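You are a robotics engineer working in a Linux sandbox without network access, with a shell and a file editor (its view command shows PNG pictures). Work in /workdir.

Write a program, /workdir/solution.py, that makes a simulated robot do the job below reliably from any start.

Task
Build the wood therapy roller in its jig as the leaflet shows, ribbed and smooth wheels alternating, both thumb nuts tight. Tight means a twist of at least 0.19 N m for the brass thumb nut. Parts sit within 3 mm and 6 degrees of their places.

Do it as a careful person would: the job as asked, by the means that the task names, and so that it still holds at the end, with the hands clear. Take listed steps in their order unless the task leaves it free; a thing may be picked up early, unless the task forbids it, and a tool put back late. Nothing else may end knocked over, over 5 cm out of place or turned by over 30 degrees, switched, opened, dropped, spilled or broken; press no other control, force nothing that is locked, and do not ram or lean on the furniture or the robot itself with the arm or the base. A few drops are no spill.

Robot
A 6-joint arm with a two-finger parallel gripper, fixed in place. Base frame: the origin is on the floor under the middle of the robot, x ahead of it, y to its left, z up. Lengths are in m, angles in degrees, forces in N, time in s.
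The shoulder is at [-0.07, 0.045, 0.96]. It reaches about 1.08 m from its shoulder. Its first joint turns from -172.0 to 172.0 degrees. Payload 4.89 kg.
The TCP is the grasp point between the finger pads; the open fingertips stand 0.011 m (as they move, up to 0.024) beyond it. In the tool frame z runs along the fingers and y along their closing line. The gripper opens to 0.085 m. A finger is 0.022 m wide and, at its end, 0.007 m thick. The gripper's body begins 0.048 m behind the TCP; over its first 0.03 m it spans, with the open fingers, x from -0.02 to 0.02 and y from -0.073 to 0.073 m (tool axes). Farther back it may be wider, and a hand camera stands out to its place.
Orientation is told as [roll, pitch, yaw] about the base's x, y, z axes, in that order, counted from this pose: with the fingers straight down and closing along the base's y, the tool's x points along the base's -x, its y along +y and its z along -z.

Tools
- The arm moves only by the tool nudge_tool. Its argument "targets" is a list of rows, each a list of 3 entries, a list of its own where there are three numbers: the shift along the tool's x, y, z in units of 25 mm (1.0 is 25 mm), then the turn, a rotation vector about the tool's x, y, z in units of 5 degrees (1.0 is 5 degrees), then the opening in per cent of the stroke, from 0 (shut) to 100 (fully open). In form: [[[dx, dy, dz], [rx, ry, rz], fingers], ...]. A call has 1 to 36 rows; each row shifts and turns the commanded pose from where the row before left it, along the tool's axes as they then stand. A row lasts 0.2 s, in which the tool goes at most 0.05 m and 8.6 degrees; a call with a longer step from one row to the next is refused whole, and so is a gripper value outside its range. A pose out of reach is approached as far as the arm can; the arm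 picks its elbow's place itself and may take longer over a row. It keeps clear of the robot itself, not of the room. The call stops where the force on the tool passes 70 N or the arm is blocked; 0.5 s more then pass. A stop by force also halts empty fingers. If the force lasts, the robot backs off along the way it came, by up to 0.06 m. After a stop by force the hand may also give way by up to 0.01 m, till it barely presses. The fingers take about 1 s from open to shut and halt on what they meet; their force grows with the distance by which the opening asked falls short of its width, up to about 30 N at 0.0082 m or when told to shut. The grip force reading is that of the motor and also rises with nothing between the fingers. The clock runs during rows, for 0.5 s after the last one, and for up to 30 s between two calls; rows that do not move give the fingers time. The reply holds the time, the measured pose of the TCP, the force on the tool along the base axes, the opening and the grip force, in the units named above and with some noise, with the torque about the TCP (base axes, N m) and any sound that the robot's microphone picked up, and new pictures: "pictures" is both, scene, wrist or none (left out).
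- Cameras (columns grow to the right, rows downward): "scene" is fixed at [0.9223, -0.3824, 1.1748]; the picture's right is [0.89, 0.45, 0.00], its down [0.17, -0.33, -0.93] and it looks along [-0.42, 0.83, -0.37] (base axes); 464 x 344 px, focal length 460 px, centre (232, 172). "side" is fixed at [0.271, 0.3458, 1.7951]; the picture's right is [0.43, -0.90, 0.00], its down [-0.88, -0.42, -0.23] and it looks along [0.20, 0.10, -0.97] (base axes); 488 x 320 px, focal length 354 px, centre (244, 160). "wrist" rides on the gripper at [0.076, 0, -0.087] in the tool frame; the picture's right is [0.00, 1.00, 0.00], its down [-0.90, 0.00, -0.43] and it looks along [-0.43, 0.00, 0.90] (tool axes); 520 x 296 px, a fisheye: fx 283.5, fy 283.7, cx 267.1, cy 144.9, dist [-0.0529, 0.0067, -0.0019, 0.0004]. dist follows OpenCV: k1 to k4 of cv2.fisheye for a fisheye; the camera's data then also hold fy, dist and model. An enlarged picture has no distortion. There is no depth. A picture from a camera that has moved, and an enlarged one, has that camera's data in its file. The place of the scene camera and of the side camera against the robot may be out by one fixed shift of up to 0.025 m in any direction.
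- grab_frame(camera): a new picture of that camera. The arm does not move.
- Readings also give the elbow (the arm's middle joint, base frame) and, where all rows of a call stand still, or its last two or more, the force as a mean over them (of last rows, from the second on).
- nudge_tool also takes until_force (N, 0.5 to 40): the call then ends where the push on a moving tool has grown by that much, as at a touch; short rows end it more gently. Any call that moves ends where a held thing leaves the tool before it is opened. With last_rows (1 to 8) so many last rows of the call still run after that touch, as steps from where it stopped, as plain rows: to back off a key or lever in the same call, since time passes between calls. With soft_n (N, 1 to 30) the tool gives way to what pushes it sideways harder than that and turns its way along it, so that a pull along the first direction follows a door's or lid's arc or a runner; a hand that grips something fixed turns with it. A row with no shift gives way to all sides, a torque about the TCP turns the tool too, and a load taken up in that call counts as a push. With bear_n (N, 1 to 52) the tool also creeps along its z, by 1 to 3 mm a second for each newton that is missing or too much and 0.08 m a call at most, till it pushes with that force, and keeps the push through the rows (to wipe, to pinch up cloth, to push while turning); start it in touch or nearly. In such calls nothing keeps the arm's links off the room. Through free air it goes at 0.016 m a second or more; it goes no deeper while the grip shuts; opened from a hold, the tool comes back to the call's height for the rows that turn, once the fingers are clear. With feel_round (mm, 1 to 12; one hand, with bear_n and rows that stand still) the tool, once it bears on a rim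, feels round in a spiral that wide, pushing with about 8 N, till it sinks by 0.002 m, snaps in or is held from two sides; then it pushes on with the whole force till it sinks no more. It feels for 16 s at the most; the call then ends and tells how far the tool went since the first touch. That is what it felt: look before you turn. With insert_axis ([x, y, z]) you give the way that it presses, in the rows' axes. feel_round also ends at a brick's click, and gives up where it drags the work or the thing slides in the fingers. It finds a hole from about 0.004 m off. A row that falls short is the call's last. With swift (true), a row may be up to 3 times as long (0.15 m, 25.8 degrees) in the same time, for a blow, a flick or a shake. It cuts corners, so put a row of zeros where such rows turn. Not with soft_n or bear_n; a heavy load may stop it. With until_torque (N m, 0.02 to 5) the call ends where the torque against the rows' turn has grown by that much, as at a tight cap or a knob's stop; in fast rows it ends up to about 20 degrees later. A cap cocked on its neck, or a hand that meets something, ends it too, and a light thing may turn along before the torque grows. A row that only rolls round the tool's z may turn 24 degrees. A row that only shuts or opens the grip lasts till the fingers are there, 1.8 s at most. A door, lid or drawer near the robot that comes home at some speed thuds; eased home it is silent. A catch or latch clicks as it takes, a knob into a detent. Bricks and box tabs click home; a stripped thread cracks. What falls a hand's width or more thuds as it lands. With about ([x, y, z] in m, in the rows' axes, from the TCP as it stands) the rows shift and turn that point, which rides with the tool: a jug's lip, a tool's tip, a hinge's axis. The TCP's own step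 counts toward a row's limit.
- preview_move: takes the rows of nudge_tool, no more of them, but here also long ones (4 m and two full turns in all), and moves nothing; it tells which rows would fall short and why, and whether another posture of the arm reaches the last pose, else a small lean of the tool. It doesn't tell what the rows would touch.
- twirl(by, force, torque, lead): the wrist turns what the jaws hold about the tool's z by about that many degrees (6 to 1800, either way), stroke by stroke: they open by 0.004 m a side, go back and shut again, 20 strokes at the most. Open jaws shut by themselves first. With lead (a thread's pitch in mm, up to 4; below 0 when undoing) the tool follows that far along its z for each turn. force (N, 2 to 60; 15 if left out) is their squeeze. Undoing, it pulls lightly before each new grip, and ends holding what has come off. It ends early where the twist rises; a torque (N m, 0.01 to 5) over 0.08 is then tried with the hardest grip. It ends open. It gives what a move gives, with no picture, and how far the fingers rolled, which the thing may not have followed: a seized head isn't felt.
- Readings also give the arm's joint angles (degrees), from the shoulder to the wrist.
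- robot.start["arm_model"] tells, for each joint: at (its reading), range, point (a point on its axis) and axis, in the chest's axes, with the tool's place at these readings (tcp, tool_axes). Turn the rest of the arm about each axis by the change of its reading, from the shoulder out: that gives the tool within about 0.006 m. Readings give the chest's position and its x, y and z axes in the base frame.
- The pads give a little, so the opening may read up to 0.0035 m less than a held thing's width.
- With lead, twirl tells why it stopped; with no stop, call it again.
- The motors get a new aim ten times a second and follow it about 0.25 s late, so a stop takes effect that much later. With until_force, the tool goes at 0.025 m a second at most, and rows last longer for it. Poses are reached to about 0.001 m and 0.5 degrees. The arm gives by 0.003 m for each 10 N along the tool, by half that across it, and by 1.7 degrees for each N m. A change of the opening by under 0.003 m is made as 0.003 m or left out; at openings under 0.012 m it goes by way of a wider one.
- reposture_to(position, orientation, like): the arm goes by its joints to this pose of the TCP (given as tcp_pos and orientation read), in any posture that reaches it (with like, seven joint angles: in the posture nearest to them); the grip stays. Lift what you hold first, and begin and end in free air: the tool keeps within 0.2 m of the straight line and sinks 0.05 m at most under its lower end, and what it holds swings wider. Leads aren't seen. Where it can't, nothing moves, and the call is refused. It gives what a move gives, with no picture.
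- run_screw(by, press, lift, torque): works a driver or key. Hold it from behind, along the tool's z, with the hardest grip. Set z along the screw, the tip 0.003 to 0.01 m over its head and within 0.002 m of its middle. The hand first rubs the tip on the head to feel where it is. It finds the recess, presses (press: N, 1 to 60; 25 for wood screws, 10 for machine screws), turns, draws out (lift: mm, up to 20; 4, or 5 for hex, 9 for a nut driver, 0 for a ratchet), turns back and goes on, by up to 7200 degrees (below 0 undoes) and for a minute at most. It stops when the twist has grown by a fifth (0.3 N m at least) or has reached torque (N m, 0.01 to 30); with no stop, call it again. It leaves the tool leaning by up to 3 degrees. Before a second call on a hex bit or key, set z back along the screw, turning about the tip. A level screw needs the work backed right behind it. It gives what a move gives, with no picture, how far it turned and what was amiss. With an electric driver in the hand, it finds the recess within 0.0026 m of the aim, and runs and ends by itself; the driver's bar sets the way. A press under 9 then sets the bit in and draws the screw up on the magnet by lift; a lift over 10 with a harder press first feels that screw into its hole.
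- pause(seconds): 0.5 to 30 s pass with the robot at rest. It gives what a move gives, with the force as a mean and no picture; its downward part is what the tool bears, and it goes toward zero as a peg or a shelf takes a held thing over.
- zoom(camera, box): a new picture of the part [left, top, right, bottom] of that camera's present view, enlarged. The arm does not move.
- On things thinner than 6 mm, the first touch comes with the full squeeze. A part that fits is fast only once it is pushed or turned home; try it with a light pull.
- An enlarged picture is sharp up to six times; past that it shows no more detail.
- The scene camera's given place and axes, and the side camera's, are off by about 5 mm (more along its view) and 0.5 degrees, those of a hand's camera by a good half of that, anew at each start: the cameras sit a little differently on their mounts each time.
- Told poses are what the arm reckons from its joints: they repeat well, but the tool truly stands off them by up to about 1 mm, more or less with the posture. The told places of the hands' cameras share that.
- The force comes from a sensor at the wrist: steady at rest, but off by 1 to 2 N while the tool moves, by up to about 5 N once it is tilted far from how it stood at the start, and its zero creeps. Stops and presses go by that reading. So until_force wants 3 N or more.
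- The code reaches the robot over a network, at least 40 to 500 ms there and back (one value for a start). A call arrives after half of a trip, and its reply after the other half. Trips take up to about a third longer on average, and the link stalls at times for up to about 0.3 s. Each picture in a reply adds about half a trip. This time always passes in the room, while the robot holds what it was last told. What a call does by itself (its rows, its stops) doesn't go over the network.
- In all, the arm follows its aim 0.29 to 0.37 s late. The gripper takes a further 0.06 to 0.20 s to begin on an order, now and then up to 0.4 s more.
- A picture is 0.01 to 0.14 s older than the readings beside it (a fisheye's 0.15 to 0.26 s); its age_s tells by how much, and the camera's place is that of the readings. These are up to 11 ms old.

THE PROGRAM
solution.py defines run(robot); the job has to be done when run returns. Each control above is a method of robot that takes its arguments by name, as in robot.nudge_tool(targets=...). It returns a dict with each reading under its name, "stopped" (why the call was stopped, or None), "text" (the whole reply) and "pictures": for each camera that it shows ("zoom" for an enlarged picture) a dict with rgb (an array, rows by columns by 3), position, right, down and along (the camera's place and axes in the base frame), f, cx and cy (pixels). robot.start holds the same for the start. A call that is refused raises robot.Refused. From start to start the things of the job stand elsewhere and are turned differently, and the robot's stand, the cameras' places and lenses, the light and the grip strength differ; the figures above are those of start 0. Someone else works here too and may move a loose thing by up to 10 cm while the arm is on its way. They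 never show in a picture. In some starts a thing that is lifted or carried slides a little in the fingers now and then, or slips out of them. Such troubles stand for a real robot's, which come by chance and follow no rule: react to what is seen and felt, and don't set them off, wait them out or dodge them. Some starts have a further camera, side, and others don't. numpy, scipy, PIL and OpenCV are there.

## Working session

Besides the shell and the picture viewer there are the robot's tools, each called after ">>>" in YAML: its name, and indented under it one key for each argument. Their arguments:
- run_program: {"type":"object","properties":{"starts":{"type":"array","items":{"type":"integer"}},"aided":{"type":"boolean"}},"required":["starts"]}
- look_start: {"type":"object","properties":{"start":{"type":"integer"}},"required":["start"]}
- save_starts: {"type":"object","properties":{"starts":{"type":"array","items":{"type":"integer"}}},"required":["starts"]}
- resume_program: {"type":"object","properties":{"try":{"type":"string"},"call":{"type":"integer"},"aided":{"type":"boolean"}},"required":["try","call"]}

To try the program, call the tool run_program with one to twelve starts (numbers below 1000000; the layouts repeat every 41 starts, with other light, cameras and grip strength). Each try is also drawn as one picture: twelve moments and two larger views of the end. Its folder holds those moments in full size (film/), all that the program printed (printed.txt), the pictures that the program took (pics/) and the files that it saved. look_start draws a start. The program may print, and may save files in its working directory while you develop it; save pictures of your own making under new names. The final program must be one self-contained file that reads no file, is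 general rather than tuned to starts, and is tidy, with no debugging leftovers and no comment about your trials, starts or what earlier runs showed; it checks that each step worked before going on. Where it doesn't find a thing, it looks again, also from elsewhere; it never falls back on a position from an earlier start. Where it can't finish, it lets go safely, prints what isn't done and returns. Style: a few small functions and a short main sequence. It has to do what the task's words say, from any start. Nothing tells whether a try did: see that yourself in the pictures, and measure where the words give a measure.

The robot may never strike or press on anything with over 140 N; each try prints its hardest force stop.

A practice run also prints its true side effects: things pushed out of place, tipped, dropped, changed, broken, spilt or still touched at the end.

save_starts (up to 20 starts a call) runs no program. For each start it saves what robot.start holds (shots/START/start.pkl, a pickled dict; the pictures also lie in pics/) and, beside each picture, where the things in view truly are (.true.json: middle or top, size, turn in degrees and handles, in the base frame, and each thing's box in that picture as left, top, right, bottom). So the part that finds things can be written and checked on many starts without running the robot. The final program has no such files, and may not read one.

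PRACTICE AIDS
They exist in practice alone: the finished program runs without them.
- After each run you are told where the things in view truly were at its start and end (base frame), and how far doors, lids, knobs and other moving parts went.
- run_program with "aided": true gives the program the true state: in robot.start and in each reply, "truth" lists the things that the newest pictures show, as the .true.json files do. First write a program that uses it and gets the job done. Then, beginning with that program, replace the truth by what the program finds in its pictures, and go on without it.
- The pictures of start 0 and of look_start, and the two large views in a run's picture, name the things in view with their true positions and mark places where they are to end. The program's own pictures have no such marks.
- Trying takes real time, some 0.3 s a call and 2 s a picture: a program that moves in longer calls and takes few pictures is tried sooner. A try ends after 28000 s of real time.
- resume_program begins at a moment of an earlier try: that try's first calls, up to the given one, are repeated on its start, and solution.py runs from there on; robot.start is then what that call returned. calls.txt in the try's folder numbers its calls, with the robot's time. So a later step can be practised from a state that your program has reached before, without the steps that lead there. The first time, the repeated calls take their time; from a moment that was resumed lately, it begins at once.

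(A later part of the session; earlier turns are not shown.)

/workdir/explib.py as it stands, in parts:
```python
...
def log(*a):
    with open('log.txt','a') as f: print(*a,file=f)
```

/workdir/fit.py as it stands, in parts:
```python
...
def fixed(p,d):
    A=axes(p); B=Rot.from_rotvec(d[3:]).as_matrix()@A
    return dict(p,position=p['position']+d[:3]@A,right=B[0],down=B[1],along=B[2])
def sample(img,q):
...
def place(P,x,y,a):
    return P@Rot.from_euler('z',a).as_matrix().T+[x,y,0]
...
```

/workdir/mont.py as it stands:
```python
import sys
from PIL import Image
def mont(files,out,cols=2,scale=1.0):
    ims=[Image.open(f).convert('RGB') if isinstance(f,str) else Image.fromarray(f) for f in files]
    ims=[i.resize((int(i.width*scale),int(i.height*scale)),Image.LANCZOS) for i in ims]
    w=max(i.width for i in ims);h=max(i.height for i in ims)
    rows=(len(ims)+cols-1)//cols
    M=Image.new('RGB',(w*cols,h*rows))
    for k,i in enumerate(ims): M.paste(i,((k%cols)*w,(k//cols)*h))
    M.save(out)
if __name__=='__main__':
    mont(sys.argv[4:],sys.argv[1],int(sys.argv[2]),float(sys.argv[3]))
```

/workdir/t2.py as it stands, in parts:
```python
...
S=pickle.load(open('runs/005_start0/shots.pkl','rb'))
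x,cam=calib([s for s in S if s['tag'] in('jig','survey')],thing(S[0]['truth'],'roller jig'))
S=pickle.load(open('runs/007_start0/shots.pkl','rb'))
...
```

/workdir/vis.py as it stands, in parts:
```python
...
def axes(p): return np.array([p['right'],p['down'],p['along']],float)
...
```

View /workdir/tmp/a.png

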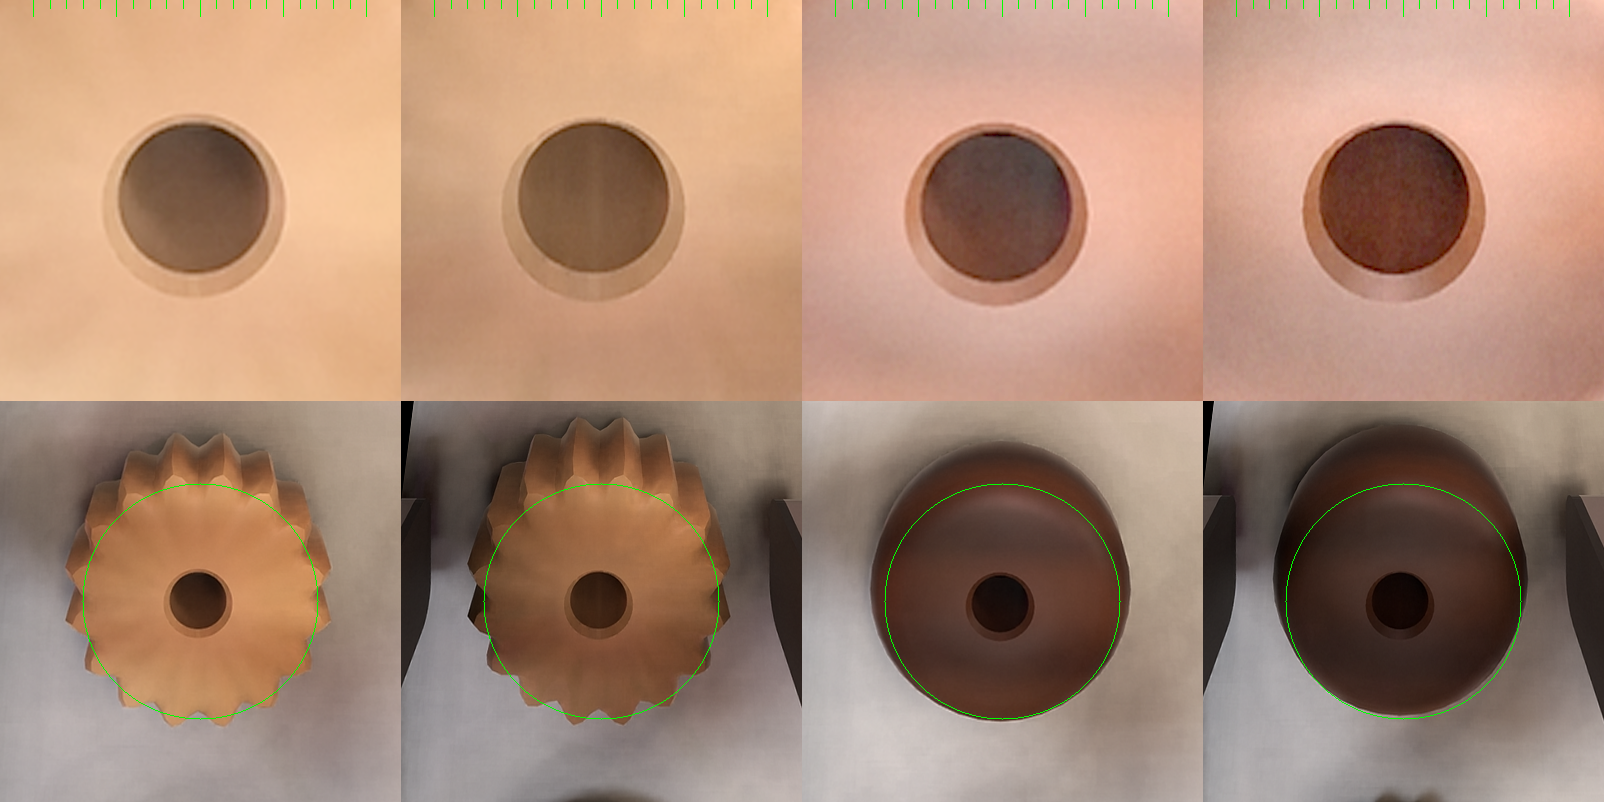

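```bash
mkdir -p /workdir/src; cd /workdir; cat > src/a_head.py <<'E'
"""Builds the wood therapy roller in its jig: frame, four layers of wheels, side bar, thumb nuts.

Every part is found with the wrist camera by matching its edges to a model of its shape. The
camera's mounting is calibrated on the jig, and each carried part is measured again in the
fingers just before it goes into its place.
"""
import cv2
import numpy as np
from scipy.ndimage import maximum_filter
from scipy.optimize import least_squares
from scipy.spatial.transform import Rotation

# The bench and the parts, in metres. A part's origin is the middle of its underside.
BENCH, TRAY = 0.740, 0.744
JIG_FLOOR, JIG_RIM = 0.013, 0.023
BAR_LENGTH, BAR_WIDTH, BAR_HEIGHT = 0.200, 0.034, 0.014
ROD_X = (-0.078, -0.026, 0.026, 0.078)          # the first rod carries the handle
ROD_TOP = (0.121, 0.108, 0.108, 0.121)
HANDLE_TOP = 0.0945
WHEEL_RADIUS, WHEEL_HEIGHT = 0.022, 0.020
NUT_RADIUS, NUT_HEIGHT = 0.013, 0.015

UP = np.array([0.0, 0.0, 1.0])


class Failed(Exception):
    """A step cannot be finished."""


# ---------------------------------------------------------------- geometry

def heading(yaw):
    return np.array([np.cos(np.radians(yaw)), np.sin(np.radians(yaw)), 0.0])


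def nearest(angle, to, period=360):
    return (angle - to + period / 2) % period - period / 2 + to


def placed(position, yaw=0.0):
    """The 4 x 4 pose of an upright part."""
    pose = np.eye(4)
    pose[:3, :3] = Rotation.from_euler("z", yaw, degrees=True).as_matrix()
    pose[:3, 3] = position
    return pose


def changed(pose, step):
    """The pose shifted by step[:3] and turned by step[3:] (radians), in its own axes."""
    delta = np.eye(4)
    delta[:3, :3] = Rotation.from_rotvec(step[3:6]).as_matrix()
    delta[:3, 3] = step[:3]
    return pose @ delta


def carry(pose, points):
    return np.asarray(points) @ pose[:3, :3].T + pose[:3, 3]


def yaw_of(pose):
    return np.degrees(np.arctan2(pose[1, 0], pose[0, 0]))


def tilt_of(pose):
    return np.degrees(np.arccos(np.clip(pose[2, 2], -1, 1)))
E
cat > src/b_models.py <<'E'


# ---------------------------------------------------------------- shapes
# A shape gives, for an eye in the part's axes, rows of: an edge point, the direction out of the
# part there, and how the log colour falls in that direction (zero: in any way).

BRIGHT, WOOD, ANY = np.full(3, 0.58), np.array([1.4, 0.0, -1.4]), np.zeros(3)


def edge(points, outward, look):
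    points = np.asarray(points, float)
    return np.hstack([points, np.broadcast_to(outward, points.shape), np.broadcast_to(look, points.shape)])


def circle(x, z, radius, look, count=32):
    outward = np.array([heading(a) for a in np.arange(count) * 360 / count])
    return edge([x, 0, z] + radius * outward, outward, look)


def outline(length, width, bottom, top, look, eye=None, rounding=0.0):
    """The outline of a box: the top edge of a side that faces away from the eye, else its foot."""
    rows = []
    for side in range(4):
        outward, along = heading(90 * side), heading(90 * side + 90)
        depth, span = (length, width) if side % 2 == 0 else (width, length)
        base = outward * (depth / 2 - rounding)
        normal, z = outward, top
        if eye is not None:
            ahead, height = (eye - base) @ outward, eye[2] - top
            normal = (outward * height - UP * ahead) / np.hypot(ahead, height)
            z = bottom + rounding if ahead > 0 else top - rounding
        steps = np.linspace(-1, 1, int(span / 0.006) + 3)[:, None] * (span / 2 - 0.003 - 2 * rounding)
        rows.append(edge(base + z * UP + rounding * normal + steps * along, normal, look))
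    return np.vstack(rows)


def flanks(x, bottom, top, radius, look, eye):
    """The two sides of an upright rod."""
    across = np.cross(UP, eye - [x, 0, 0])
    across /= np.linalg.norm(across)
    axis = [x, 0, 0] + np.arange(bottom, top, 0.005)[:, None] * UP
    return np.vstack([edge(axis + side * radius * across, side * across, look) for side in (1, -1)])


def jig_shape(eye=None):
    return np.vstack([outline(0.236, 0.068, 0, JIG_RIM, BRIGHT), outline(0.202, 0.036, 0, JIG_RIM, -BRIGHT)])


def holes_shape(eye=None):
    return np.vstack([circle(x, BAR_HEIGHT, 0.0046, -BRIGHT, 20) for x in ROD_X])


def bar_shape(eye=None):
    return np.vstack([outline(BAR_LENGTH, BAR_WIDTH, 0, BAR_HEIGHT, ANY, eye), holes_shape()])


def base_shape(eye=None):
    return outline(BAR_LENGTH, BAR_WIDTH, 0, BAR_HEIGHT, ANY, eye, 0.002 if eye is not None else 0)


def frame_shape(eye):
    rods = [flanks(x, 0.022, 0.104, 0.004, ANY, eye) for x in ROD_X[1:]]
    tips = [circle(x, top, 0.0028, ANY, 10) for x, top in zip(ROD_X, ROD_TOP)]
    handle = [flanks(ROD_X[0], 0.035, 0.076, 0.014, ANY, eye), circle(ROD_X[0], HANDLE_TOP, 0.0066, ANY, 16)]
    return np.vstack([base_shape(eye), *rods, *tips, *handle])


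def bore_shape(eye=None):
    return circle(0, WHEEL_HEIGHT - 0.0015, 0.0045, -BRIGHT, 48)


def wheel_shape(eye=None):
    rims = [circle(0, WHEEL_HEIGHT - 0.0015, radius, ANY, 16) for radius in (0.019, 0.0205, 0.022)]
    return np.vstack([bore_shape(), *rims])


def nut_shape(eye=None):
    return np.vstack([circle(0, NUT_HEIGHT, 0.0033, ANY), circle(0, NUT_HEIGHT, 0.0125, ANY, 48)])
E
cat > src/c_vision.py <<'E'


# ---------------------------------------------------------------- seeing

def sample(image, pixels):
    flat = pixels.reshape(pixels.shape[0], -1, 2).astype(np.float32)
    return cv2.remap(image, flat[..., 0], flat[..., 1], cv2.INTER_LINEAR).reshape(*pixels.shape[:-1], -1)


class Shot:
    """A wrist picture, with the camera's corrected pose and a mask of what the fingers leave free."""

    def __init__(self, picture, mounting, tool, width):
        self.lens, self.tool = picture, tool
        self.told = np.eye(4)
        self.told[:3] = np.column_stack([picture[k] for k in ("right", "down", "along", "position")])
        self.mount(mounting)
        self.colour = cv2.GaussianBlur(np.log(picture["rgb"].astype(np.float32) + 12), (0, 0), 0.9)
        self.free = np.zeros(self.colour.shape[:2], np.float32)
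        self.free[3:-3, 3:-3] = 1
        gap = width / 2 - 0.001
        for side in (1, -1):
            for half, span, reach in ((0.013, (gap, gap + 0.011), (-0.02, finger_length(width) + 0.001)),
                                      (0.017, (gap, gap + 0.034), (-0.05, finger_length(width) - 0.034))):
                corners = [[x, side * y, z] for x in (-half, half) for y in span for z in reach]
                hull = cv2.convexHull(np.round(self.project(carry(tool, corners))).astype(np.int32))
                cv2.fillConvexPoly(self.free, hull, 0)

    def mount(self, mounting):
        self.pose = changed(self.told, mounting)

    def project(self, points):
        lens = self.lens
        x, y, z = np.moveaxis((points - self.pose[:3, 3]) @ self.pose[:3, :3], -1, 0)
        scale = 1 / np.maximum(z, 1e-3)
        if "dist" in lens:
            radius = np.maximum(np.hypot(x, y), 1e-9)
            angle = np.arctan2(radius, z)
            scale = angle * np.polyval([*lens["dist"][::-1], 1], angle ** 2) / radius
        return np.stack([lens["f"] * x * scale + lens["cx"] - 0.5,
                         lens.get("fy", lens["f"]) * y * scale + lens["cy"] - 0.5], -1)

    def sees(self, points):
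        return sample(self.free, self.project(points))[..., 0] > 0.99


def finger_length(width):
    """How far the fingertips stand beyond the TCP at this opening."""
    return np.sqrt(0.057 ** 2 - (width / 2 - 0.005) ** 2) - 0.0328


def grid(centre, half, step, z):
    offsets = np.arange(-round(half / step), round(half / step) + 1) * step
    x, y = np.meshgrid(centre[0] + offsets, centre[1] + offsets)
    return np.stack([x, y, np.full_like(x, z)], -1)


def slopes(shot, points, step):
    """The colour's slopes along x and y over a level grid of points, zero where it is hidden."""
    pixels = shot.project(points)
    middle = len(points) // 2
    spacing = np.linalg.norm(pixels[middle, middle + 1] - pixels[middle, middle])
    source = cv2.GaussianBlur(shot.colour, (0, 0), spacing / 2) if spacing > 1.5 else shot.colour
    flat = sample(source, pixels)
    free = cv2.erode((sample(shot.free, pixels)[..., 0] > 0.99).astype(np.float32), np.ones((3, 3)))
    return [cv2.Sobel(flat, -1, *axis) * free[..., None] / 4 for axis in ((1, 0), (0, 1))], free


def scan(shots, shape, floor, centre, half, step, yaws=(0,), count=1, apart=0.03):
    """The best places (score, pose) of a flat shape on a part that stands at the height floor."""
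    rows = shape()
    points = grid(centre, half, step, floor + rows[0, 2])
    fields, seen = 0, 0
    for shot in shots:
        (gx, gy), free = slopes(shot, points, step)
        power = (gx ** 2 + gy ** 2).sum(2) + 0.15 ** 2
        bx, by = gx @ BRIGHT, gy @ BRIGHT
        size = np.sqrt(bx ** 2 + by ** 2 + 0.12 ** 2)
        fields = fields + np.array([(gx ** 2 - gy ** 2).sum(2) / power, 2 * (gx * gy).sum(2) / power,
                                    -bx / size, -by / size], np.float32)
        seen = seen + free
    fields /= np.maximum(seen, 1)
    span = int(np.linalg.norm(rows[:, :2], axis=1).max() / step) + 2
    sign = np.sign(rows[:, 6:] @ BRIGHT)
    best, turn = np.full(points.shape[:2], -1.0), np.zeros(points.shape[:2])
    for yaw in yaws:
        cells = np.round(carry(placed([0, 0, 0], yaw), rows[:, :3]) / step).astype(int) + span
        angle = np.arctan2(rows[:, 4], rows[:, 3]) + np.radians(yaw)
        weights = [(sign == 0) * np.cos(2 * angle), (sign == 0) * np.sin(2 * angle),
                   sign * np.cos(angle), sign * np.sin(angle)]
        score = 0
        for field, weight in zip(fields, weights):
            if weight.any():
                kernel = np.zeros((2 * span + 1,) * 2, np.float32)
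                np.add.at(kernel, (cells[:, 1], cells[:, 0]), weight / len(rows))
                score = score + cv2.filter2D(field, -1, kernel, borderType=cv2.BORDER_CONSTANT)
        turn[score > best] = yaw
        best = np.maximum(best, score)
    peaks = np.argwhere((best == maximum_filter(best, int(apart / step) * 2 + 1)) & (best > 0.05))
    peaks = sorted(map(tuple, peaks), key=lambda cell: -best[cell])[:count]
    return [(best[cell], placed([*points[cell][:2], floor], turn[cell])) for cell in peaks]
E
cat > dev.py <<'E'
import glob,pickle,time
exec(''.join(open(f).read() for f in sorted(glob.glob('/workdir/src/[a-e]_*.py'))))
from mont import mont
np.set_printoptions(precision=2,suppress=True,linewidth=170)
def old(s,mounting=np.zeros(6),width=0.085):
    T=np.eye(4);T[:3,3],T[:3,:3]=s['pose']; return Shot(s,mounting,T,width)
def load(run): return pickle.load(open(f'/workdir/runs/{run}/shots.pkl','rb'))
def things(S):
    d={}
    for s in S:
        for t in s['truth'] or []: d[(t['name'],tuple(t['centre']))]=t
    return list(d.values())
def draw(shot,shape=None,pose=None):
    im=shot.lens['rgb'].copy(); 
    cs,_=cv2.findContours(shot.free.astype(np.uint8),cv2.RETR_LIST,cv2.CHAIN_APPROX_SIMPLE); cv2.drawContours(im,cs,-1,(255,255,0),1)
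    if shape:
        r=shape(carry(np.linalg.inv(pose),shot.pose[:3,3]))
        for q in shot.project(carry(pose,r[:,:3])): cv2.circle(im,(int(round(q[0]*16)),int(round(q[1]*16))),14,(0,255,0),-1,cv2.LINE_AA,4)
    return im
E
cat > t3.py <<'E'
from dev import *
for st in (0,1,2,3,7,10,12,16):
    S=load(f'005_start{st}'); V=[old(s) for s in S if s['tag']=='survey']; T=things(S)
    out=[]
    for name,shape,fl,step,yaws,n,ap in (('jig',jig_shape,BENCH,0.002,range(0,180,2),3,0.06),('side bar',bar_shape,TRAY,0.002,range(0,180,2),4,0.02),('frame',base_shape,TRAY,0.002,range(0,180,2),5,0.02),('wheel',wheel_shape,0.743,0.0015,(0,),16,0.02),('nut',nut_shape,TRAY,0.001,(0,),5,0.015)):
        t=time.time(); c=scan(V,shape,fl,(0.65,0.45),0.5,step,yaws,n,ap)
        P=np.array([t['centre'][:2] for t in T if name in t['name']])
        if name=='nut':
            b=[t for t in T if t['name']=='side bar'][0]; P=np.vstack([P,P+0.08*heading(b['yaw'])[:2]])
        print(st,name,'%.1fs'%(time.time()-t),' '.join('%.2f%s'%(s,'*' if np.linalg.norm(P-p[:2,3],axis=1).min()<0.008 else '') for s,p in c))
mont([draw(v) for v in V[:2]],'tmp/a.png',2)
E
python3 t3.py
```

```text
0 jig 1.1s 0.94* 0.48 0.39
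0 side bar 4.3s 0.65* 0.51 0.51 0.49
0 frame 2.2s 0.93 0.58 0.57 0.49 0.48
0 wheel 0.2s 0.87* 0.80* 0.79* 0.78* 0.74* 0.73* 0.70* 0.68* 0.68* 0.68* 0.66* 0.64* 0.52 0.51 0.48 0.48
0 nut 0.4s 0.54* 0.52* 0.41 0.37 0.37
1 jig 1.0s 0.96* 0.42 0.42
1 side bar 4.3s 0.63* 0.49 0.48 0.45
1 frame 2.2s 0.92 0.78 0.67 0.51 0.49
1 wheel 0.2s 0.83* 0.82* 0.81* 0.81* 0.80* 0.70* 0.70* 0.69* 0.68* 0.67* 0.66* 0.62* 0.53 0.50 0.50 0.48
1 nut 0.4s 0.53* 0.51* 0.42 0.38 0.37
2 jig 1.1s 0.97* 0.48 0.36
2 side bar 4.4s 0.57* 0.51 0.49 0.49
2 frame 2.3s 0.92 0.74 0.64 0.62 0.48
2 wheel 0.2s 0.84* 0.82* 0.82* 0.81* 0.80* 0.80* 0.74* 0.72* 0.72* 0.70* 0.69* 0.67* 0.51 0.51 0.49 0.49
2 nut 0.4s 0.61* 0.55* 0.50 0.49 0.44
3 jig 1.1s 0.98* 0.50 0.42
3 side bar 4.5s 0.63* 0.48 0.48 0.46
3 frame 2.3s 0.92 0.77 0.72 0.62 0.61
3 wheel 0.2s 0.87* 0.86* 0.85* 0.84* 0.78* 0.73* 0.71* 0.70* 0.69* 0.69* 0.68* 0.67* 0.52 0.51 0.50 0.50
3 nut 0.5s 0.68* 0.53* 0.35 0.33 0.32
7 jig 1.1s 0.98* 0.48 0.38
7 side bar 4.5s 0.65* 0.55 0.51 0.51
7 frame 2.3s 0.79 0.75 0.74 0.61 0.61
7 wheel 0.2s 0.86* 0.86* 0.86* 0.84* 0.84* 0.82* 0.78* 0.73* 0.73* 0.72* 0.71* 0.67* 0.58 0.55 0.55 0.54
7 nut 0.4s 0.69* 0.69* 0.51 0.50 0.38
10 jig 1.1s 0.96* 0.45 0.42
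10 side bar 4.6s 0.55* 0.44 0.43 0.43
10 frame 2.3s 0.86 0.76 0.69 0.60 0.60
10 wheel 0.2s 0.85* 0.81* 0.79* 0.79* 0.73* 0.66* 0.65* 0.64* 0.63* 0.61* 0.56* 0.52 0.51* 0.47 0.47 0.46
10 nut 0.5s 0.57* 0.46* 0.35 0.30 0.30
12 jig 1.1s 0.97* 0.43 0.40
12 side bar 4.5s 0.63* 0.48 0.45 0.45
12 frame 2.3s 0.77 0.76 0.53 0.53 0.52
12 wheel 0.2s 0.81* 0.79* 0.76* 0.73* 0.72* 0.69* 0.65* 0.62 0.60* 0.59* 0.58* 0.57* 0.53 0.53 0.52 0.52
12 nut 0.5s 0.61* 0.61* 0.32 0.30 0.29
16 jig 1.1s 0.69* 0.40 0.38
16 side bar 4.5s 0.46 0.46 0.43 0.42
16 frame 2.3s 0.78 0.72 0.57 0.52 0.52
16 wheel 0.2s 0.75* 0.71* 0.66* 0.65* 0.62* 0.57* 0.55* 0.54* 0.50* 0.49 0.47 0.45 0.44 0.44 0.42 0.42
16 nut 0.4s 0.57* 0.50* 0.40 0.33 0.31
```

```bash
cd /workdir; cat > t4.py <<'E'
import cv2,numpy as np
from mont import mont
ref=cv2.imread('shots/2/pics/000_scene.png')
ref=cv2.imread('shots/9/pics/000_side.png')
up=lambda i: cv2.resize(i,None,fx=3,fy=3,interpolation=cv2.INTER_CUBIC)
ref=up(ref)
quad=np.float32([[283,-28],[445,72],[372,152],[252,58]])*3
m=np.zeros(ref.shape[:2],np.uint8); cv2.fillConvexPoly(m,quad.astype(np.int32),255)
H0=cv2.getPerspectiveTransform(quad,np.float32([[0,0],[380,0],[380,270],[0,270]]))
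s=cv2.SIFT_create(); k0,d0=s.detectAndCompute(ref,m); out=[]
for i in range(20):
    best=None
    for c in ('side','scene'):
        im=up(cv2.imread(f'shots/{i}/pics/000_{c}.png')); k,d=s.detectAndCompute(im,None)
        ms=[a for a,b in cv2.BFMatcher().knnMatch(d0,d,k=2) if a.distance<0.8*b.distance]
        if len(ms)<8: continue
        H,ok=cv2.findHomography(np.float32([k[a.trainIdx].pt for a in ms]),np.float32([k0[a.queryIdx].pt for a in ms]),cv2.RANSAC,4)
        if H is not None and (best is None or ok.sum()>best[0]): best=(ok.sum(),cv2.warpPerspective(im,H0@H,(380,270)))
    out.append(best[1][...,::-1].copy())
mont(out,'tmp/a.png',5,1)
E
python3 t4.py
```

```text
(no output)
```

View /workdir/tmp/a.png

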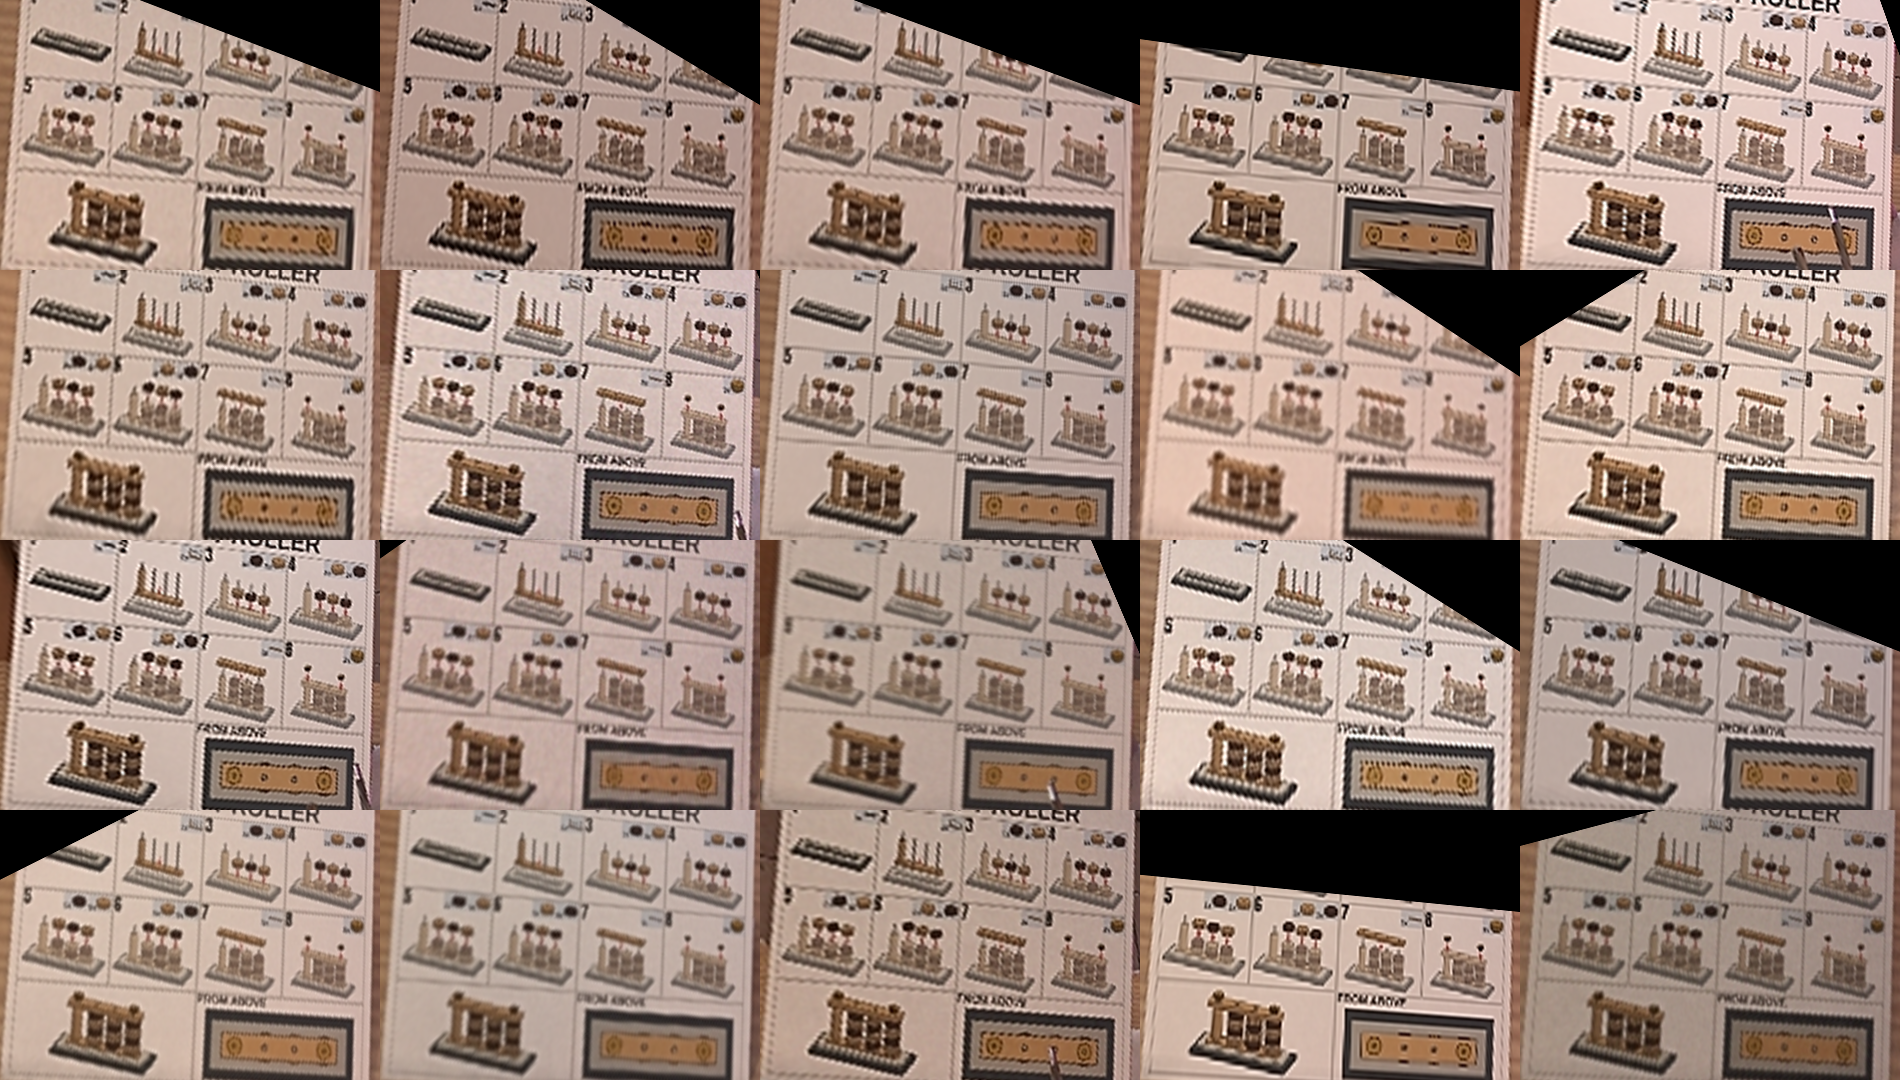

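```bash
cd /workdir; cat > src/b_models.py <<'E'


# ---------------------------------------------------------------- shapes
# A shape gives, for an eye in the part's axes, rows of: a point of an edge, the edge's direction
# (the part lies to its left), and how the log colour inside exceeds that outside (zero: any way).

BRIGHT, WOOD, ANY = np.full(3, 0.58), np.array([1.4, 0.0, -1.4]), np.zeros(3)


def edge(points, direction, look):
    return np.hstack(np.broadcast_arrays(points, direction, look))


def circle(x, z, radius, look, count=32):
    outward = np.array([heading(a) for a in np.arange(count) * 360 / count])
    return edge([x, 0, z] + radius * outward, np.cross(UP, outward), look)


def outline(length, width, top, look, eye=None, rounding=0.0):
    """A box's upper edges; seen from an eye, the foot of each side that faces it instead."""
    rows = []
    for side in range(4):
        outward, along = heading(90 * side), heading(90 * side + 90)
        depth, span = (length, width) if side % 2 == 0 else (width, length)
        middle = outward * depth / 2 + top * UP
        if eye is not None:
            ahead, height = (eye - middle) @ outward, eye[2] - top
            normal = (outward * height - UP * ahead) / np.hypot(ahead, height)
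            middle[2] = rounding if ahead > 0 else top - rounding
            middle += rounding * (normal - outward)
        steps = np.linspace(-1, 1, int(span / 0.006) + 4)[:, None] * (span / 2 - 0.003 - 2 * rounding)
        rows.append(edge(middle + steps * along, along, look))
    return np.vstack(rows)


def flanks(x, bottom, top, radius, look, eye):
    """The two sides of an upright rod."""
    across = np.cross(UP, eye - [x, 0, 0])
    across /= np.linalg.norm(across)
    axis = [x, 0, 0] + np.arange(bottom, top, 0.005)[:, None] * UP
    return np.vstack([edge(axis + side * radius * across, side * UP, look) for side in (1, -1)])


def jig_shape(eye=None):
    return np.vstack([outline(0.236, 0.068, JIG_RIM, BRIGHT), outline(0.202, 0.036, JIG_RIM, -BRIGHT)])


def holes_shape(eye=None):
    return np.vstack([circle(x, BAR_HEIGHT, 0.0046, -BRIGHT, 24) for x in ROD_X])


def bar_shape(eye=None):
    return np.vstack([outline(BAR_LENGTH, BAR_WIDTH, BAR_HEIGHT, ANY, eye), holes_shape()])


def wooden_base_shape(eye=None):
    return outline(BAR_LENGTH, BAR_WIDTH, BAR_HEIGHT, WOOD, eye, 0.0025)


def base_shape(eye=None):
    return outline(BAR_LENGTH, BAR_WIDTH, BAR_HEIGHT, ANY, eye, 0.0025)


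def uprights_shape(eye):
    rods = [flanks(x, 0.022, 0.104, 0.004, ANY, eye) for x in ROD_X[1:]]
    tips = [circle(x, top, 0.0028, ANY, 10) for x, top in zip(ROD_X, ROD_TOP)]
    handle = [flanks(ROD_X[0], 0.035, 0.076, 0.014, ANY, eye), circle(ROD_X[0], HANDLE_TOP, 0.0066, ANY, 16)]
    return np.vstack([*rods, *tips, *handle])


def frame_shape(eye):
    return np.vstack([base_shape(eye), uprights_shape(eye)])


def bore_shape(eye=None):
    return circle(0, WHEEL_HEIGHT - 0.0015, 0.0045, -BRIGHT, 48)


def wheel_shape(eye=None):
    rims = [circle(0, WHEEL_HEIGHT - 0.0015, radius, ANY, 16) for radius in (0.019, 0.0205, 0.022)]
    return np.vstack([bore_shape(), *rims])


def nut_shape(eye=None):
    return np.vstack([circle(0, NUT_HEIGHT, 0.0033, ANY), circle(0, NUT_HEIGHT, 0.0125, ANY, 48)])
E
python3 - <<'E'
s=open('src/c_vision.py').read()
s=s[:s.index('def scan(')]+'''def scan(shots, shape, floor, centre, half, step, yaws=(0,), count=1, apart=0.03):
    """The best places (score, pose) of a flat shape on a part that stands at the height floor."""
    rows = shape()
    look = rows[np.abs(rows[:, 6]).argmax(), 6:]
    sign = np.sign(rows[:, 6:] @ look)
    points = grid(centre, half, step, floor + rows[0, 2])
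    fields, seen = 0, 0
    for shot in shots:
        (gx, gy), free = slopes(shot, points, step)
        power = (gx ** 2 + gy ** 2).sum(2) + 0.15 ** 2
        size = np.sqrt((gx @ look) ** 2 + (gy @ look) ** 2 + 0.12 ** 2)
        fields = fields + np.array([(gx ** 2 - gy ** 2).sum(2) / power, 2 * (gx * gy).sum(2) / power,
                                    gx @ look / size, gy @ look / size], np.float32)
        seen = seen + free
    fields /= np.maximum(seen, 1)
    span = int(np.linalg.norm(rows[:, :2], axis=1).max() / step) + 2
    best, turn = np.full(points.shape[:2], -1.0), np.zeros(points.shape[:2])
    for yaw in yaws:
        cells = np.round(carry(placed([0, 0, 0], yaw), rows[:, :3]) / step).astype(int) + span
        inward = np.arctan2(rows[:, 4], rows[:, 3]) + np.radians(yaw + 90)
        weights = [(sign == 0) * np.cos(2 * inward), (sign == 0) * np.sin(2 * inward),
                   sign * np.cos(inward), sign * np.sin(inward)]
        score = 0
        for field, weight in zip(fields, weights):
            if weight.any():
                kernel = np.zeros((2 * span + 1,) * 2, np.float32)
                np.add.at(kernel, (cells[:, 1], cells[:, 0]), weight / len(rows))
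                score = score + cv2.filter2D(field, -1, kernel, borderType=cv2.BORDER_CONSTANT)
        turn[score > best] = yaw
        best = np.maximum(best, score)
    peaks = np.argwhere((best == maximum_filter(best, int(apart / step) * 2 + 1)) & (best > 0.05))
    peaks = sorted(map(tuple, peaks), key=lambda cell: -best[cell])[:count]
    return [(best[cell], placed([*points[cell][:2], floor], turn[cell])) for cell in peaks]


def find_edges(shot, shape, pose, reach):
    """Looks across the shape's edges in the picture, as far as reach (m).

    Gives the model points that found an edge, those edges' pixels and normals, the size of a pixel
    at each, and how many points were in view.
    """
    rows = shape(carry(np.linalg.inv(pose), shot.pose[:3, 3]))
    rows = rows[shot.sees(carry(pose, rows[:, :3]))]
    if not len(rows):
        return np.zeros((0, 3)), np.zeros((0, 2)), np.zeros((0, 2)), np.zeros(0), 0
    points = carry(pose, rows[:, :3])
    pixels = shot.project(points)
    along = shot.project(carry(pose, rows[:, :3] + 1e-4 * rows[:, 3:6])) - pixels
    normals = along[:, ::-1] * [-1, 1] / np.linalg.norm(along, axis=1, keepdims=True)
    size = np.linalg.norm(points - shot.pose[:3, 3], axis=1) / shot.lens["f"]
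    limit = max(reach / np.median(size), 1.5)
    offsets = np.arange(-np.ceil(limit) - 1.5, np.ceil(limit) + 1.6, 0.5)
    profile = sample(shot.colour, pixels[:, None] + offsets[:, None] * normals[:, None])
    fall, offsets = profile[:, :-4] - profile[:, 4:], offsets[2:-2]
    strength = np.where(rows[:, 6:7] != 0, np.einsum("nkc,nc->nk", fall, rows[:, 6:]), np.linalg.norm(fall, axis=2))
    before, here, after = strength[:, :-2], strength[:, 1:-1], strength[:, 2:]
    merit = np.sqrt(np.maximum(here, 0)) * np.exp(-0.5 * (offsets[1:-1] / limit) ** 2)
    merit *= (here >= before) & (here >= after) & (here > 0.07)
    cell = np.arange(len(rows)), merit.argmax(1)
    bend = np.minimum(before[cell] - 2 * here[cell] + after[cell], -1e-6)
    offset = offsets[1:-1][cell[1]] + 0.25 * (before[cell] - after[cell]) / bend
    hit = merit[cell] > 0
    return rows[hit, :3], (pixels + offset[:, None] * normals)[hit], normals[hit], size[hit], len(rows)


def misfit(shot, pose, edges):
    points, pixels, normals, size, _ = edges
    return ((shot.project(carry(pose, points)) - pixels) * normals).sum(1) * size


def fit(shots, shape, pose, spread, reach=0.003, mounting=None):
    """Refines a pose on the shape's edges; gives the pose and the share of its edges that are there.

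    spread tells how far the pose may be off: x, y, z in mm, then three turns in degrees. With
    mounting, that array is refined as well, in place.
    """
    spread = np.array([*spread, *([4, 4, 5, 0.4, 0.4, 0.4] if mounting is not None else [])], float)
    spread *= np.resize([1e-3] * 3 + [np.pi / 180] * 3, len(spread))

    def guess(x):
        if mounting is not None:
            mounting[:] = (x * spread)[6:]
            for shot in shots:
                shot.mount(mounting)
        return changed(pose, x * spread)

    x = np.zeros(len(spread))
    for reach in np.geomspace(reach, 0.0006, 4):
        found = [find_edges(shot, shape, guess(x), reach) for shot in shots]
        scales = [np.maximum(reach / 4, edges[3] / 2) for edges in found]

        def errors(x):
            now = guess(x)
            gaps = np.concatenate([misfit(s, now, e) / scale for s, e, scale in zip(shots, found, scales)])
            return np.concatenate([np.sign(gaps) * np.sqrt(np.log1p(gaps ** 2)), x])

        x = least_squares(errors, x, max_nfev=12, diff_step=None).x
    best = guess(x)
    close = sum((np.abs(misfit(s, best, e)) < np.maximum(0.0004, 0.7 * e[3])).sum() for s, e in zip(shots, found))
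    return best, close / max(sum(edges[4] for edges in found), len(shape(UP)) * 0.4)
'''
open('src/c_vision.py','w').write(s)
E
cat > t3.py <<'E'
from dev import *
ims=[]
def rel(p,t): return (p[:2,3]-t['centre'][:2])*1e3, round(p[2,3]*1e3-t['foot_top_z'][0]*1e3,2), round(nearest(yaw_of(p)-t['yaw'],0),2), round(tilt_of(p),2)
for st in (0,1,2,3,7,10,12,16):
    S=load(f'005_start{st}'); T=things(S); tr=lambda n:[t for t in T if t['name']==n][0]
    V=[old(s) for s in S if s['tag']=='survey']
    t=time.time()
    s,p=scan(V,jig_shape,BENCH,(0.65,0.45),0.5,0.002,range(0,180,2))[0]
    m=np.zeros(6); J=[old(s) for s in S if s['tag']=='jig']
    p,q=fit(V+J,jig_shape,p,(5,5,0.01,0.01,0.01,3),0.008,m)
    print(st,'jig',*rel(p,tr('roller jig')),round(q,2),m[:3]*1e3,np.degrees(m[3:]),'%.1fs'%(time.time()-t)); t=time.time()
    C=scan(V,wooden_base_shape,TRAY,(0.65,0.45),0.5,0.002,range(0,180,2),5,0.02)
    R=[]
    for s,p in C:
        for f in (0,np.pi):
            p2,q=fit(V,frame_shape,changed(p,[0,0,0,0,0,f]),(4,4,2,0.1,0.1,2),0.005); R.append((q,s,p2))
    R.sort(key=lambda r:-r[0])
    print('  frame cands',' '.join('%.2f(%.2f)%s'%(q,s,'*' if np.linalg.norm(p[:2,3]-tr('roller frame')['centre'][:2])<0.005 else '') for q,s,p in R[:5]),*rel(R[0][2],tr('roller frame')),'%.1fs'%(time.time()-t))
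    F=[old(s,m) for s in S if s['tag']=='frame']
    for G in (F,F[:1],F[1:]):
        p,q=fit(G,frame_shape,R[0][2],(4,4,3,0.1,0.1,2),0.003); print('  frame',*rel(p,tr('roller frame')),round(q,2),end='')
    ims.append(draw(F[1],frame_shape,p)); print()
    C=scan(V,bar_shape,TRAY,(0.85,0.25),0.2,0.0015,range(0,180,2),3,0.02)
    B=[old(s,m) for s in S if s['tag']=='bar']
    p,q=fit(B,bar_shape,C[0][1],(4,4,3,0.1,0.1,2),0.003); print('  bar',[round(float(c[0]),2) for c in C],*rel(p,tr('side bar')),round(q,2))
    ims.append(draw(B[0],bar_shape,p))
    C=scan(V,nut_shape,TRAY,(0.65,0.45),0.5,0.001,count=4,apart=0.015); N=[old(s,m) for s in S if s['tag']=='nuts']
    print('  nuts',[round(float(c[0]),2) for c in C],end='')
    for s,p in C[:2]:
        s,p=scan(N,nut_shape,TRAY,p[:2,3],0.03,0.0004)[0]; p,q=fit(N,nut_shape,p,(2,2,3,.1,.1,.1),0.001); print(' %.2f'%s,*rel(p,tr('brass thumb nut'))[:2],round(q,2),end='')
    ims.append(draw(N[0],nut_shape,p))
    C=scan(V,wheel_shape,0.743,(0.65,0.45),0.5,0.0015,count=14,apart=0.02); print('\n  wheels',[round(float(c[0]),2) for c in C[9:]],end='')
    ws=sorted([t for t in S[-3]['truth'] if 'wheel' in t['name']],key=lambda t:t['centre'][2])
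    for s,w in zip(S[-2:],(ws[0],ws[-1])):
        W=[old(s,m)]; s,p=scan(W,bore_shape,0.742,w['centre'],0.03,0.0004)[0]; p,q=fit(W,bore_shape,p,(3,3,4,.1,.1,.1),0.001); print(' %.2f'%s,*rel(p,w)[:2],round(q,2),end='')
    print()
mont(ims[:3],'tmp/a.png',3)
E
python3 t3.py
```

```text
0 jig [0.83 0.15] 0.0 0.18 0.0 0.97 [ 0.63  1.3  -2.78] [0.42 0.38 0.1 ] 1.7s
  frame cands 0.78(0.63)* 0.64(0.63)* 0.41(0.65) 0.38(0.64) 0.38(0.64) [ 1.43 -0.41] -1.02 -0.03 0.02 3.9s
  frame [ 1.33 -0.01] 0.55 -0.17 0.24 0.67  frame [1.92 0.39] -0.2 -0.19 0.22 0.74  frame [ 1.16 -0.13] 0.61 -0.17 0.15 0.77
  bar [0.65, 0.47, 0.45] [ 0.71 -0.18] 0.58 -0.16 0.1 1.0
  nuts [0.68, 0.66, 0.4, 0.37] 0.82 [2.14 0.54] -3.42 0.76 0.81 [60.21 52.72] 2.15 0.76
  wheels [0.71, 0.71, 0.69, 0.56, 0.53] 0.99 [-0.8  -1.41] 4.61 1.0 0.90 [ 0.07 -0.67] 3.93 0.79
1 jig [ 0.57 -0.57] -0.0 179.45 0.0 0.94 [-2.24 -1.07 -4.48] [-0.01 -0.28  0.02] 1.7s
  frame cands 0.71(0.66)* 0.56(0.66)* 0.39(0.73) 0.38(0.73) 0.32(0.53) [-0.23 -0.82] -0.54 -0.07 0.14 3.8s
  frame [0.16 0.26] 0.12 0.12 0.12 0.74  frame [0.32 0.52] -0.63 0.11 0.19 0.76  frame [0.19 0.2 ] 0.16 0.21 0.08 0.77
  bar [0.66, 0.44, 0.44] [0.16 0.4 ] 0.28 0.16 0.02 0.94
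  nuts [0.6, 0.6, 0.34, 0.34] 0.81 [64.84 48.42] -1.62 0.71 0.83 [1.07 0.08] -3.88 0.9
  wheels [0.69, 0.69, 0.67, 0.58, 0.54] 0.99 [-1.21 -0.97] 2.62 1.0 0.96 [-1.12 -0.78] 3.23 0.88
2 jig [0.34 0.48] -0.0 -179.77 0.0 0.81 [ 1.08  2.42 -1.74] [0.14 0.12 0.04] 1.7s
  frame cands 0.72(0.68)* 0.61(0.68)* 0.34(0.66) 0.34(0.66) 0.32(0.61) [ 0.44 -0.65] -1.55 -0.32 0.07 3.9s
  frame [ 0.09 -0.03] -0.37 -0.31 0.08 0.63  frame [3.52 1.34] -4.26 0.05 0.27 0.69  frame [-0.   -0.01] -0.06 -0.31 0.16 0.72
  bar [0.55, 0.44, 0.4] [0.09 0.26] -0.0 -0.3 0.05 0.74
  nuts [0.62, 0.56, 0.5, 0.49] 0.82 [59.31 54.3 ] -1.25 0.74 0.81 [2.58 1.71] -9.94 0.92
  wheels [0.71, 0.69, 0.67, 0.53, 0.51] 0.99 [1.12 1.42] -3.19 1.0 0.95 [0.49 0.22] 0.49 0.85
3 jig [-0.23  0.01] -0.0 0.25 0.01 0.95 [-1.14 -1.62 -0.5 ] [-0.27 -0.09  0.21] 1.8s
  frame cands 0.71(0.58)* 0.62(0.58)* 0.39(0.58) 0.38(0.58) 0.32(0.54) [-0.86 -0.13] -2.05 -0.29 0.02 3.9s
  frame [-0.77  0.6 ] 0.27 -0.45 0.08 0.73  frame [-0.21  1.45] -1.25 -0.44 0.23 0.74  frame [-0.75  0.55] 0.05 -0.41 0.1 0.76
  bar [0.6, 0.43, 0.41] [-0.01  0.09] -0.09 -0.48 0.05 0.98
  nuts [0.69, 0.54, 0.34, 0.32] 0.84 [0.48 0.48] -3.26 0.84 0.84 [49.22 64.3 ] -2.0 0.71
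  wheels [0.69, 0.68, 0.68, 0.52, 0.52] 0.99 [-0.71 -1.6 ] 0.91 1.0 0.94 [-2.72 -2.38] 7.76 0.98
7 jig [ 0.39 -0.21] 0.0 -179.94 0.01 0.99 [ 0.66 -2.11  3.23] [ 0.17 -0.09  0.01] 1.7s
  frame cands 0.76(0.62)* 0.66(0.62)* 0.43(0.61) 0.42(0.61) 0.41(0.60) [2.02 0.31] -1.86 -0.32 0.05 3.8s
  frame [1.46 0.71] -0.62 -0.23 0.23 0.75  frame [1.64 0.72] -0.91 -0.28 0.28 0.75  frame [1.15 0.66] 0.19 -0.22 0.12 0.78
  bar [0.64, 0.48, 0.43] [0.83 0.3 ] 0.29 -0.24 0.1 0.99
  nuts [0.69, 0.69, 0.5, 0.5] 0.79 [ 1.15 -0.07] -1.84 0.86 0.83 [52.57 60.75] 0.18 0.8
  wheels [0.73, 0.73, 0.7, 0.56, 0.55] 0.99 [-0.11 -0.19] 3.18 1.0 0.95 [-0.39 -0.02] 3.07 0.85
10 jig [-0.22  1.02] 0.0 179.52 0.0 0.93 [ 3.65 -2.82 -0.16] [0.06 0.24 0.15] 1.6s
  frame cands 0.66(0.65)* 0.56(0.65)* 0.46(0.75) 0.44(0.75) 0.44(0.54) [1.63 0.03] -3.2 0.15 0.11 3.8s
  frame [ 0.07 -0.1 ] 0.44 0.37 0.1 0.64  frame [1.19 0.19] -1.29 0.42 0.17 0.66  frame [ 0.16 -0.16] 0.02 0.42 0.15 0.7
  bar [0.59, 0.41, 0.4] [0.65 0.43] -0.28 0.32 0.02 0.88
  nuts [0.64, 0.57, 0.36, 0.33] 0.79 [77.16 21.93] -1.04 0.61 0.85 [2.24 1.13] -7.79 0.79
  wheels [0.67, 0.67, 0.62, 0.52, 0.52] 0.99 [0.26 0.56] 0.47 1.0 0.96 [-0.46 -0.71] 3.48 0.94
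12 jig [0.06 0.16] 0.0 0.11 0.0 0.9 [-2.81  1.5   2.4 ] [-0.15 -0.24  0.17] 1.6s
  frame cands 0.71(0.64)* 0.61(0.64)* 0.40(0.68) 0.39(0.68) 0.35(0.53) [ 1.3  -0.55] -2.67 0.06 0.21 3.7s
  frame [-0.06 -0.32] 0.32 -0.09 0.16 0.69  frame [0.59 0.06] -0.31 -0.09 0.2 0.72  frame [-0.13 -0.4 ] 0.22 -0.09 0.12 0.75
  bar [0.59, 0.42, 0.38] [0.33 0.07] 0.37 -0.04 0.02 0.91
  nuts [0.61, 0.6, 0.37, 0.34] 0.81 [69.54 42.18] -2.01 0.62 0.85 [1.76 1.51] -8.13 0.84
  wheels [0.69, 0.68, 0.67, 0.53, 0.52] 0.99 [0.33 0.88] -0.68 1.0 0.95 [ 0.03 -0.19] 0.99 0.81
16 jig [0.36 0.25] 0.0 -179.69 0.0 0.97 [1.27 2.22 9.24] [-0.12  0.24 -0.12] 1.6s
  frame cands 0.66(0.67)* 0.58(0.67)* 0.45(0.69) 0.42(0.69) 0.31(0.55) [1.18 0.1 ] -2.26 -0.3 0.07 3.8s
  frame [0.39 0.46] 0.39 -0.53 0.14 0.68  frame [0.78 0.6 ] -0.31 -0.56 0.16 0.69  frame [0.29 0.45] 0.45 -0.45 0.17 0.73
  bar [0.62, 0.4, 0.4] [0.01 0.05] 0.08 -0.52 0.03 0.97
  nuts [0.68, 0.68, 0.39, 0.38] 0.78 [76.17 26.87] -1.66 0.72 0.82 [3.   0.91] -10.69 0.94
  wheels [0.7, 0.69, 0.68, 0.54, 0.52] 0.99 [ 0.65 -0.39] 2.01 1.0 0.93 [-3.01 -2.82] 9.49 0.88
```

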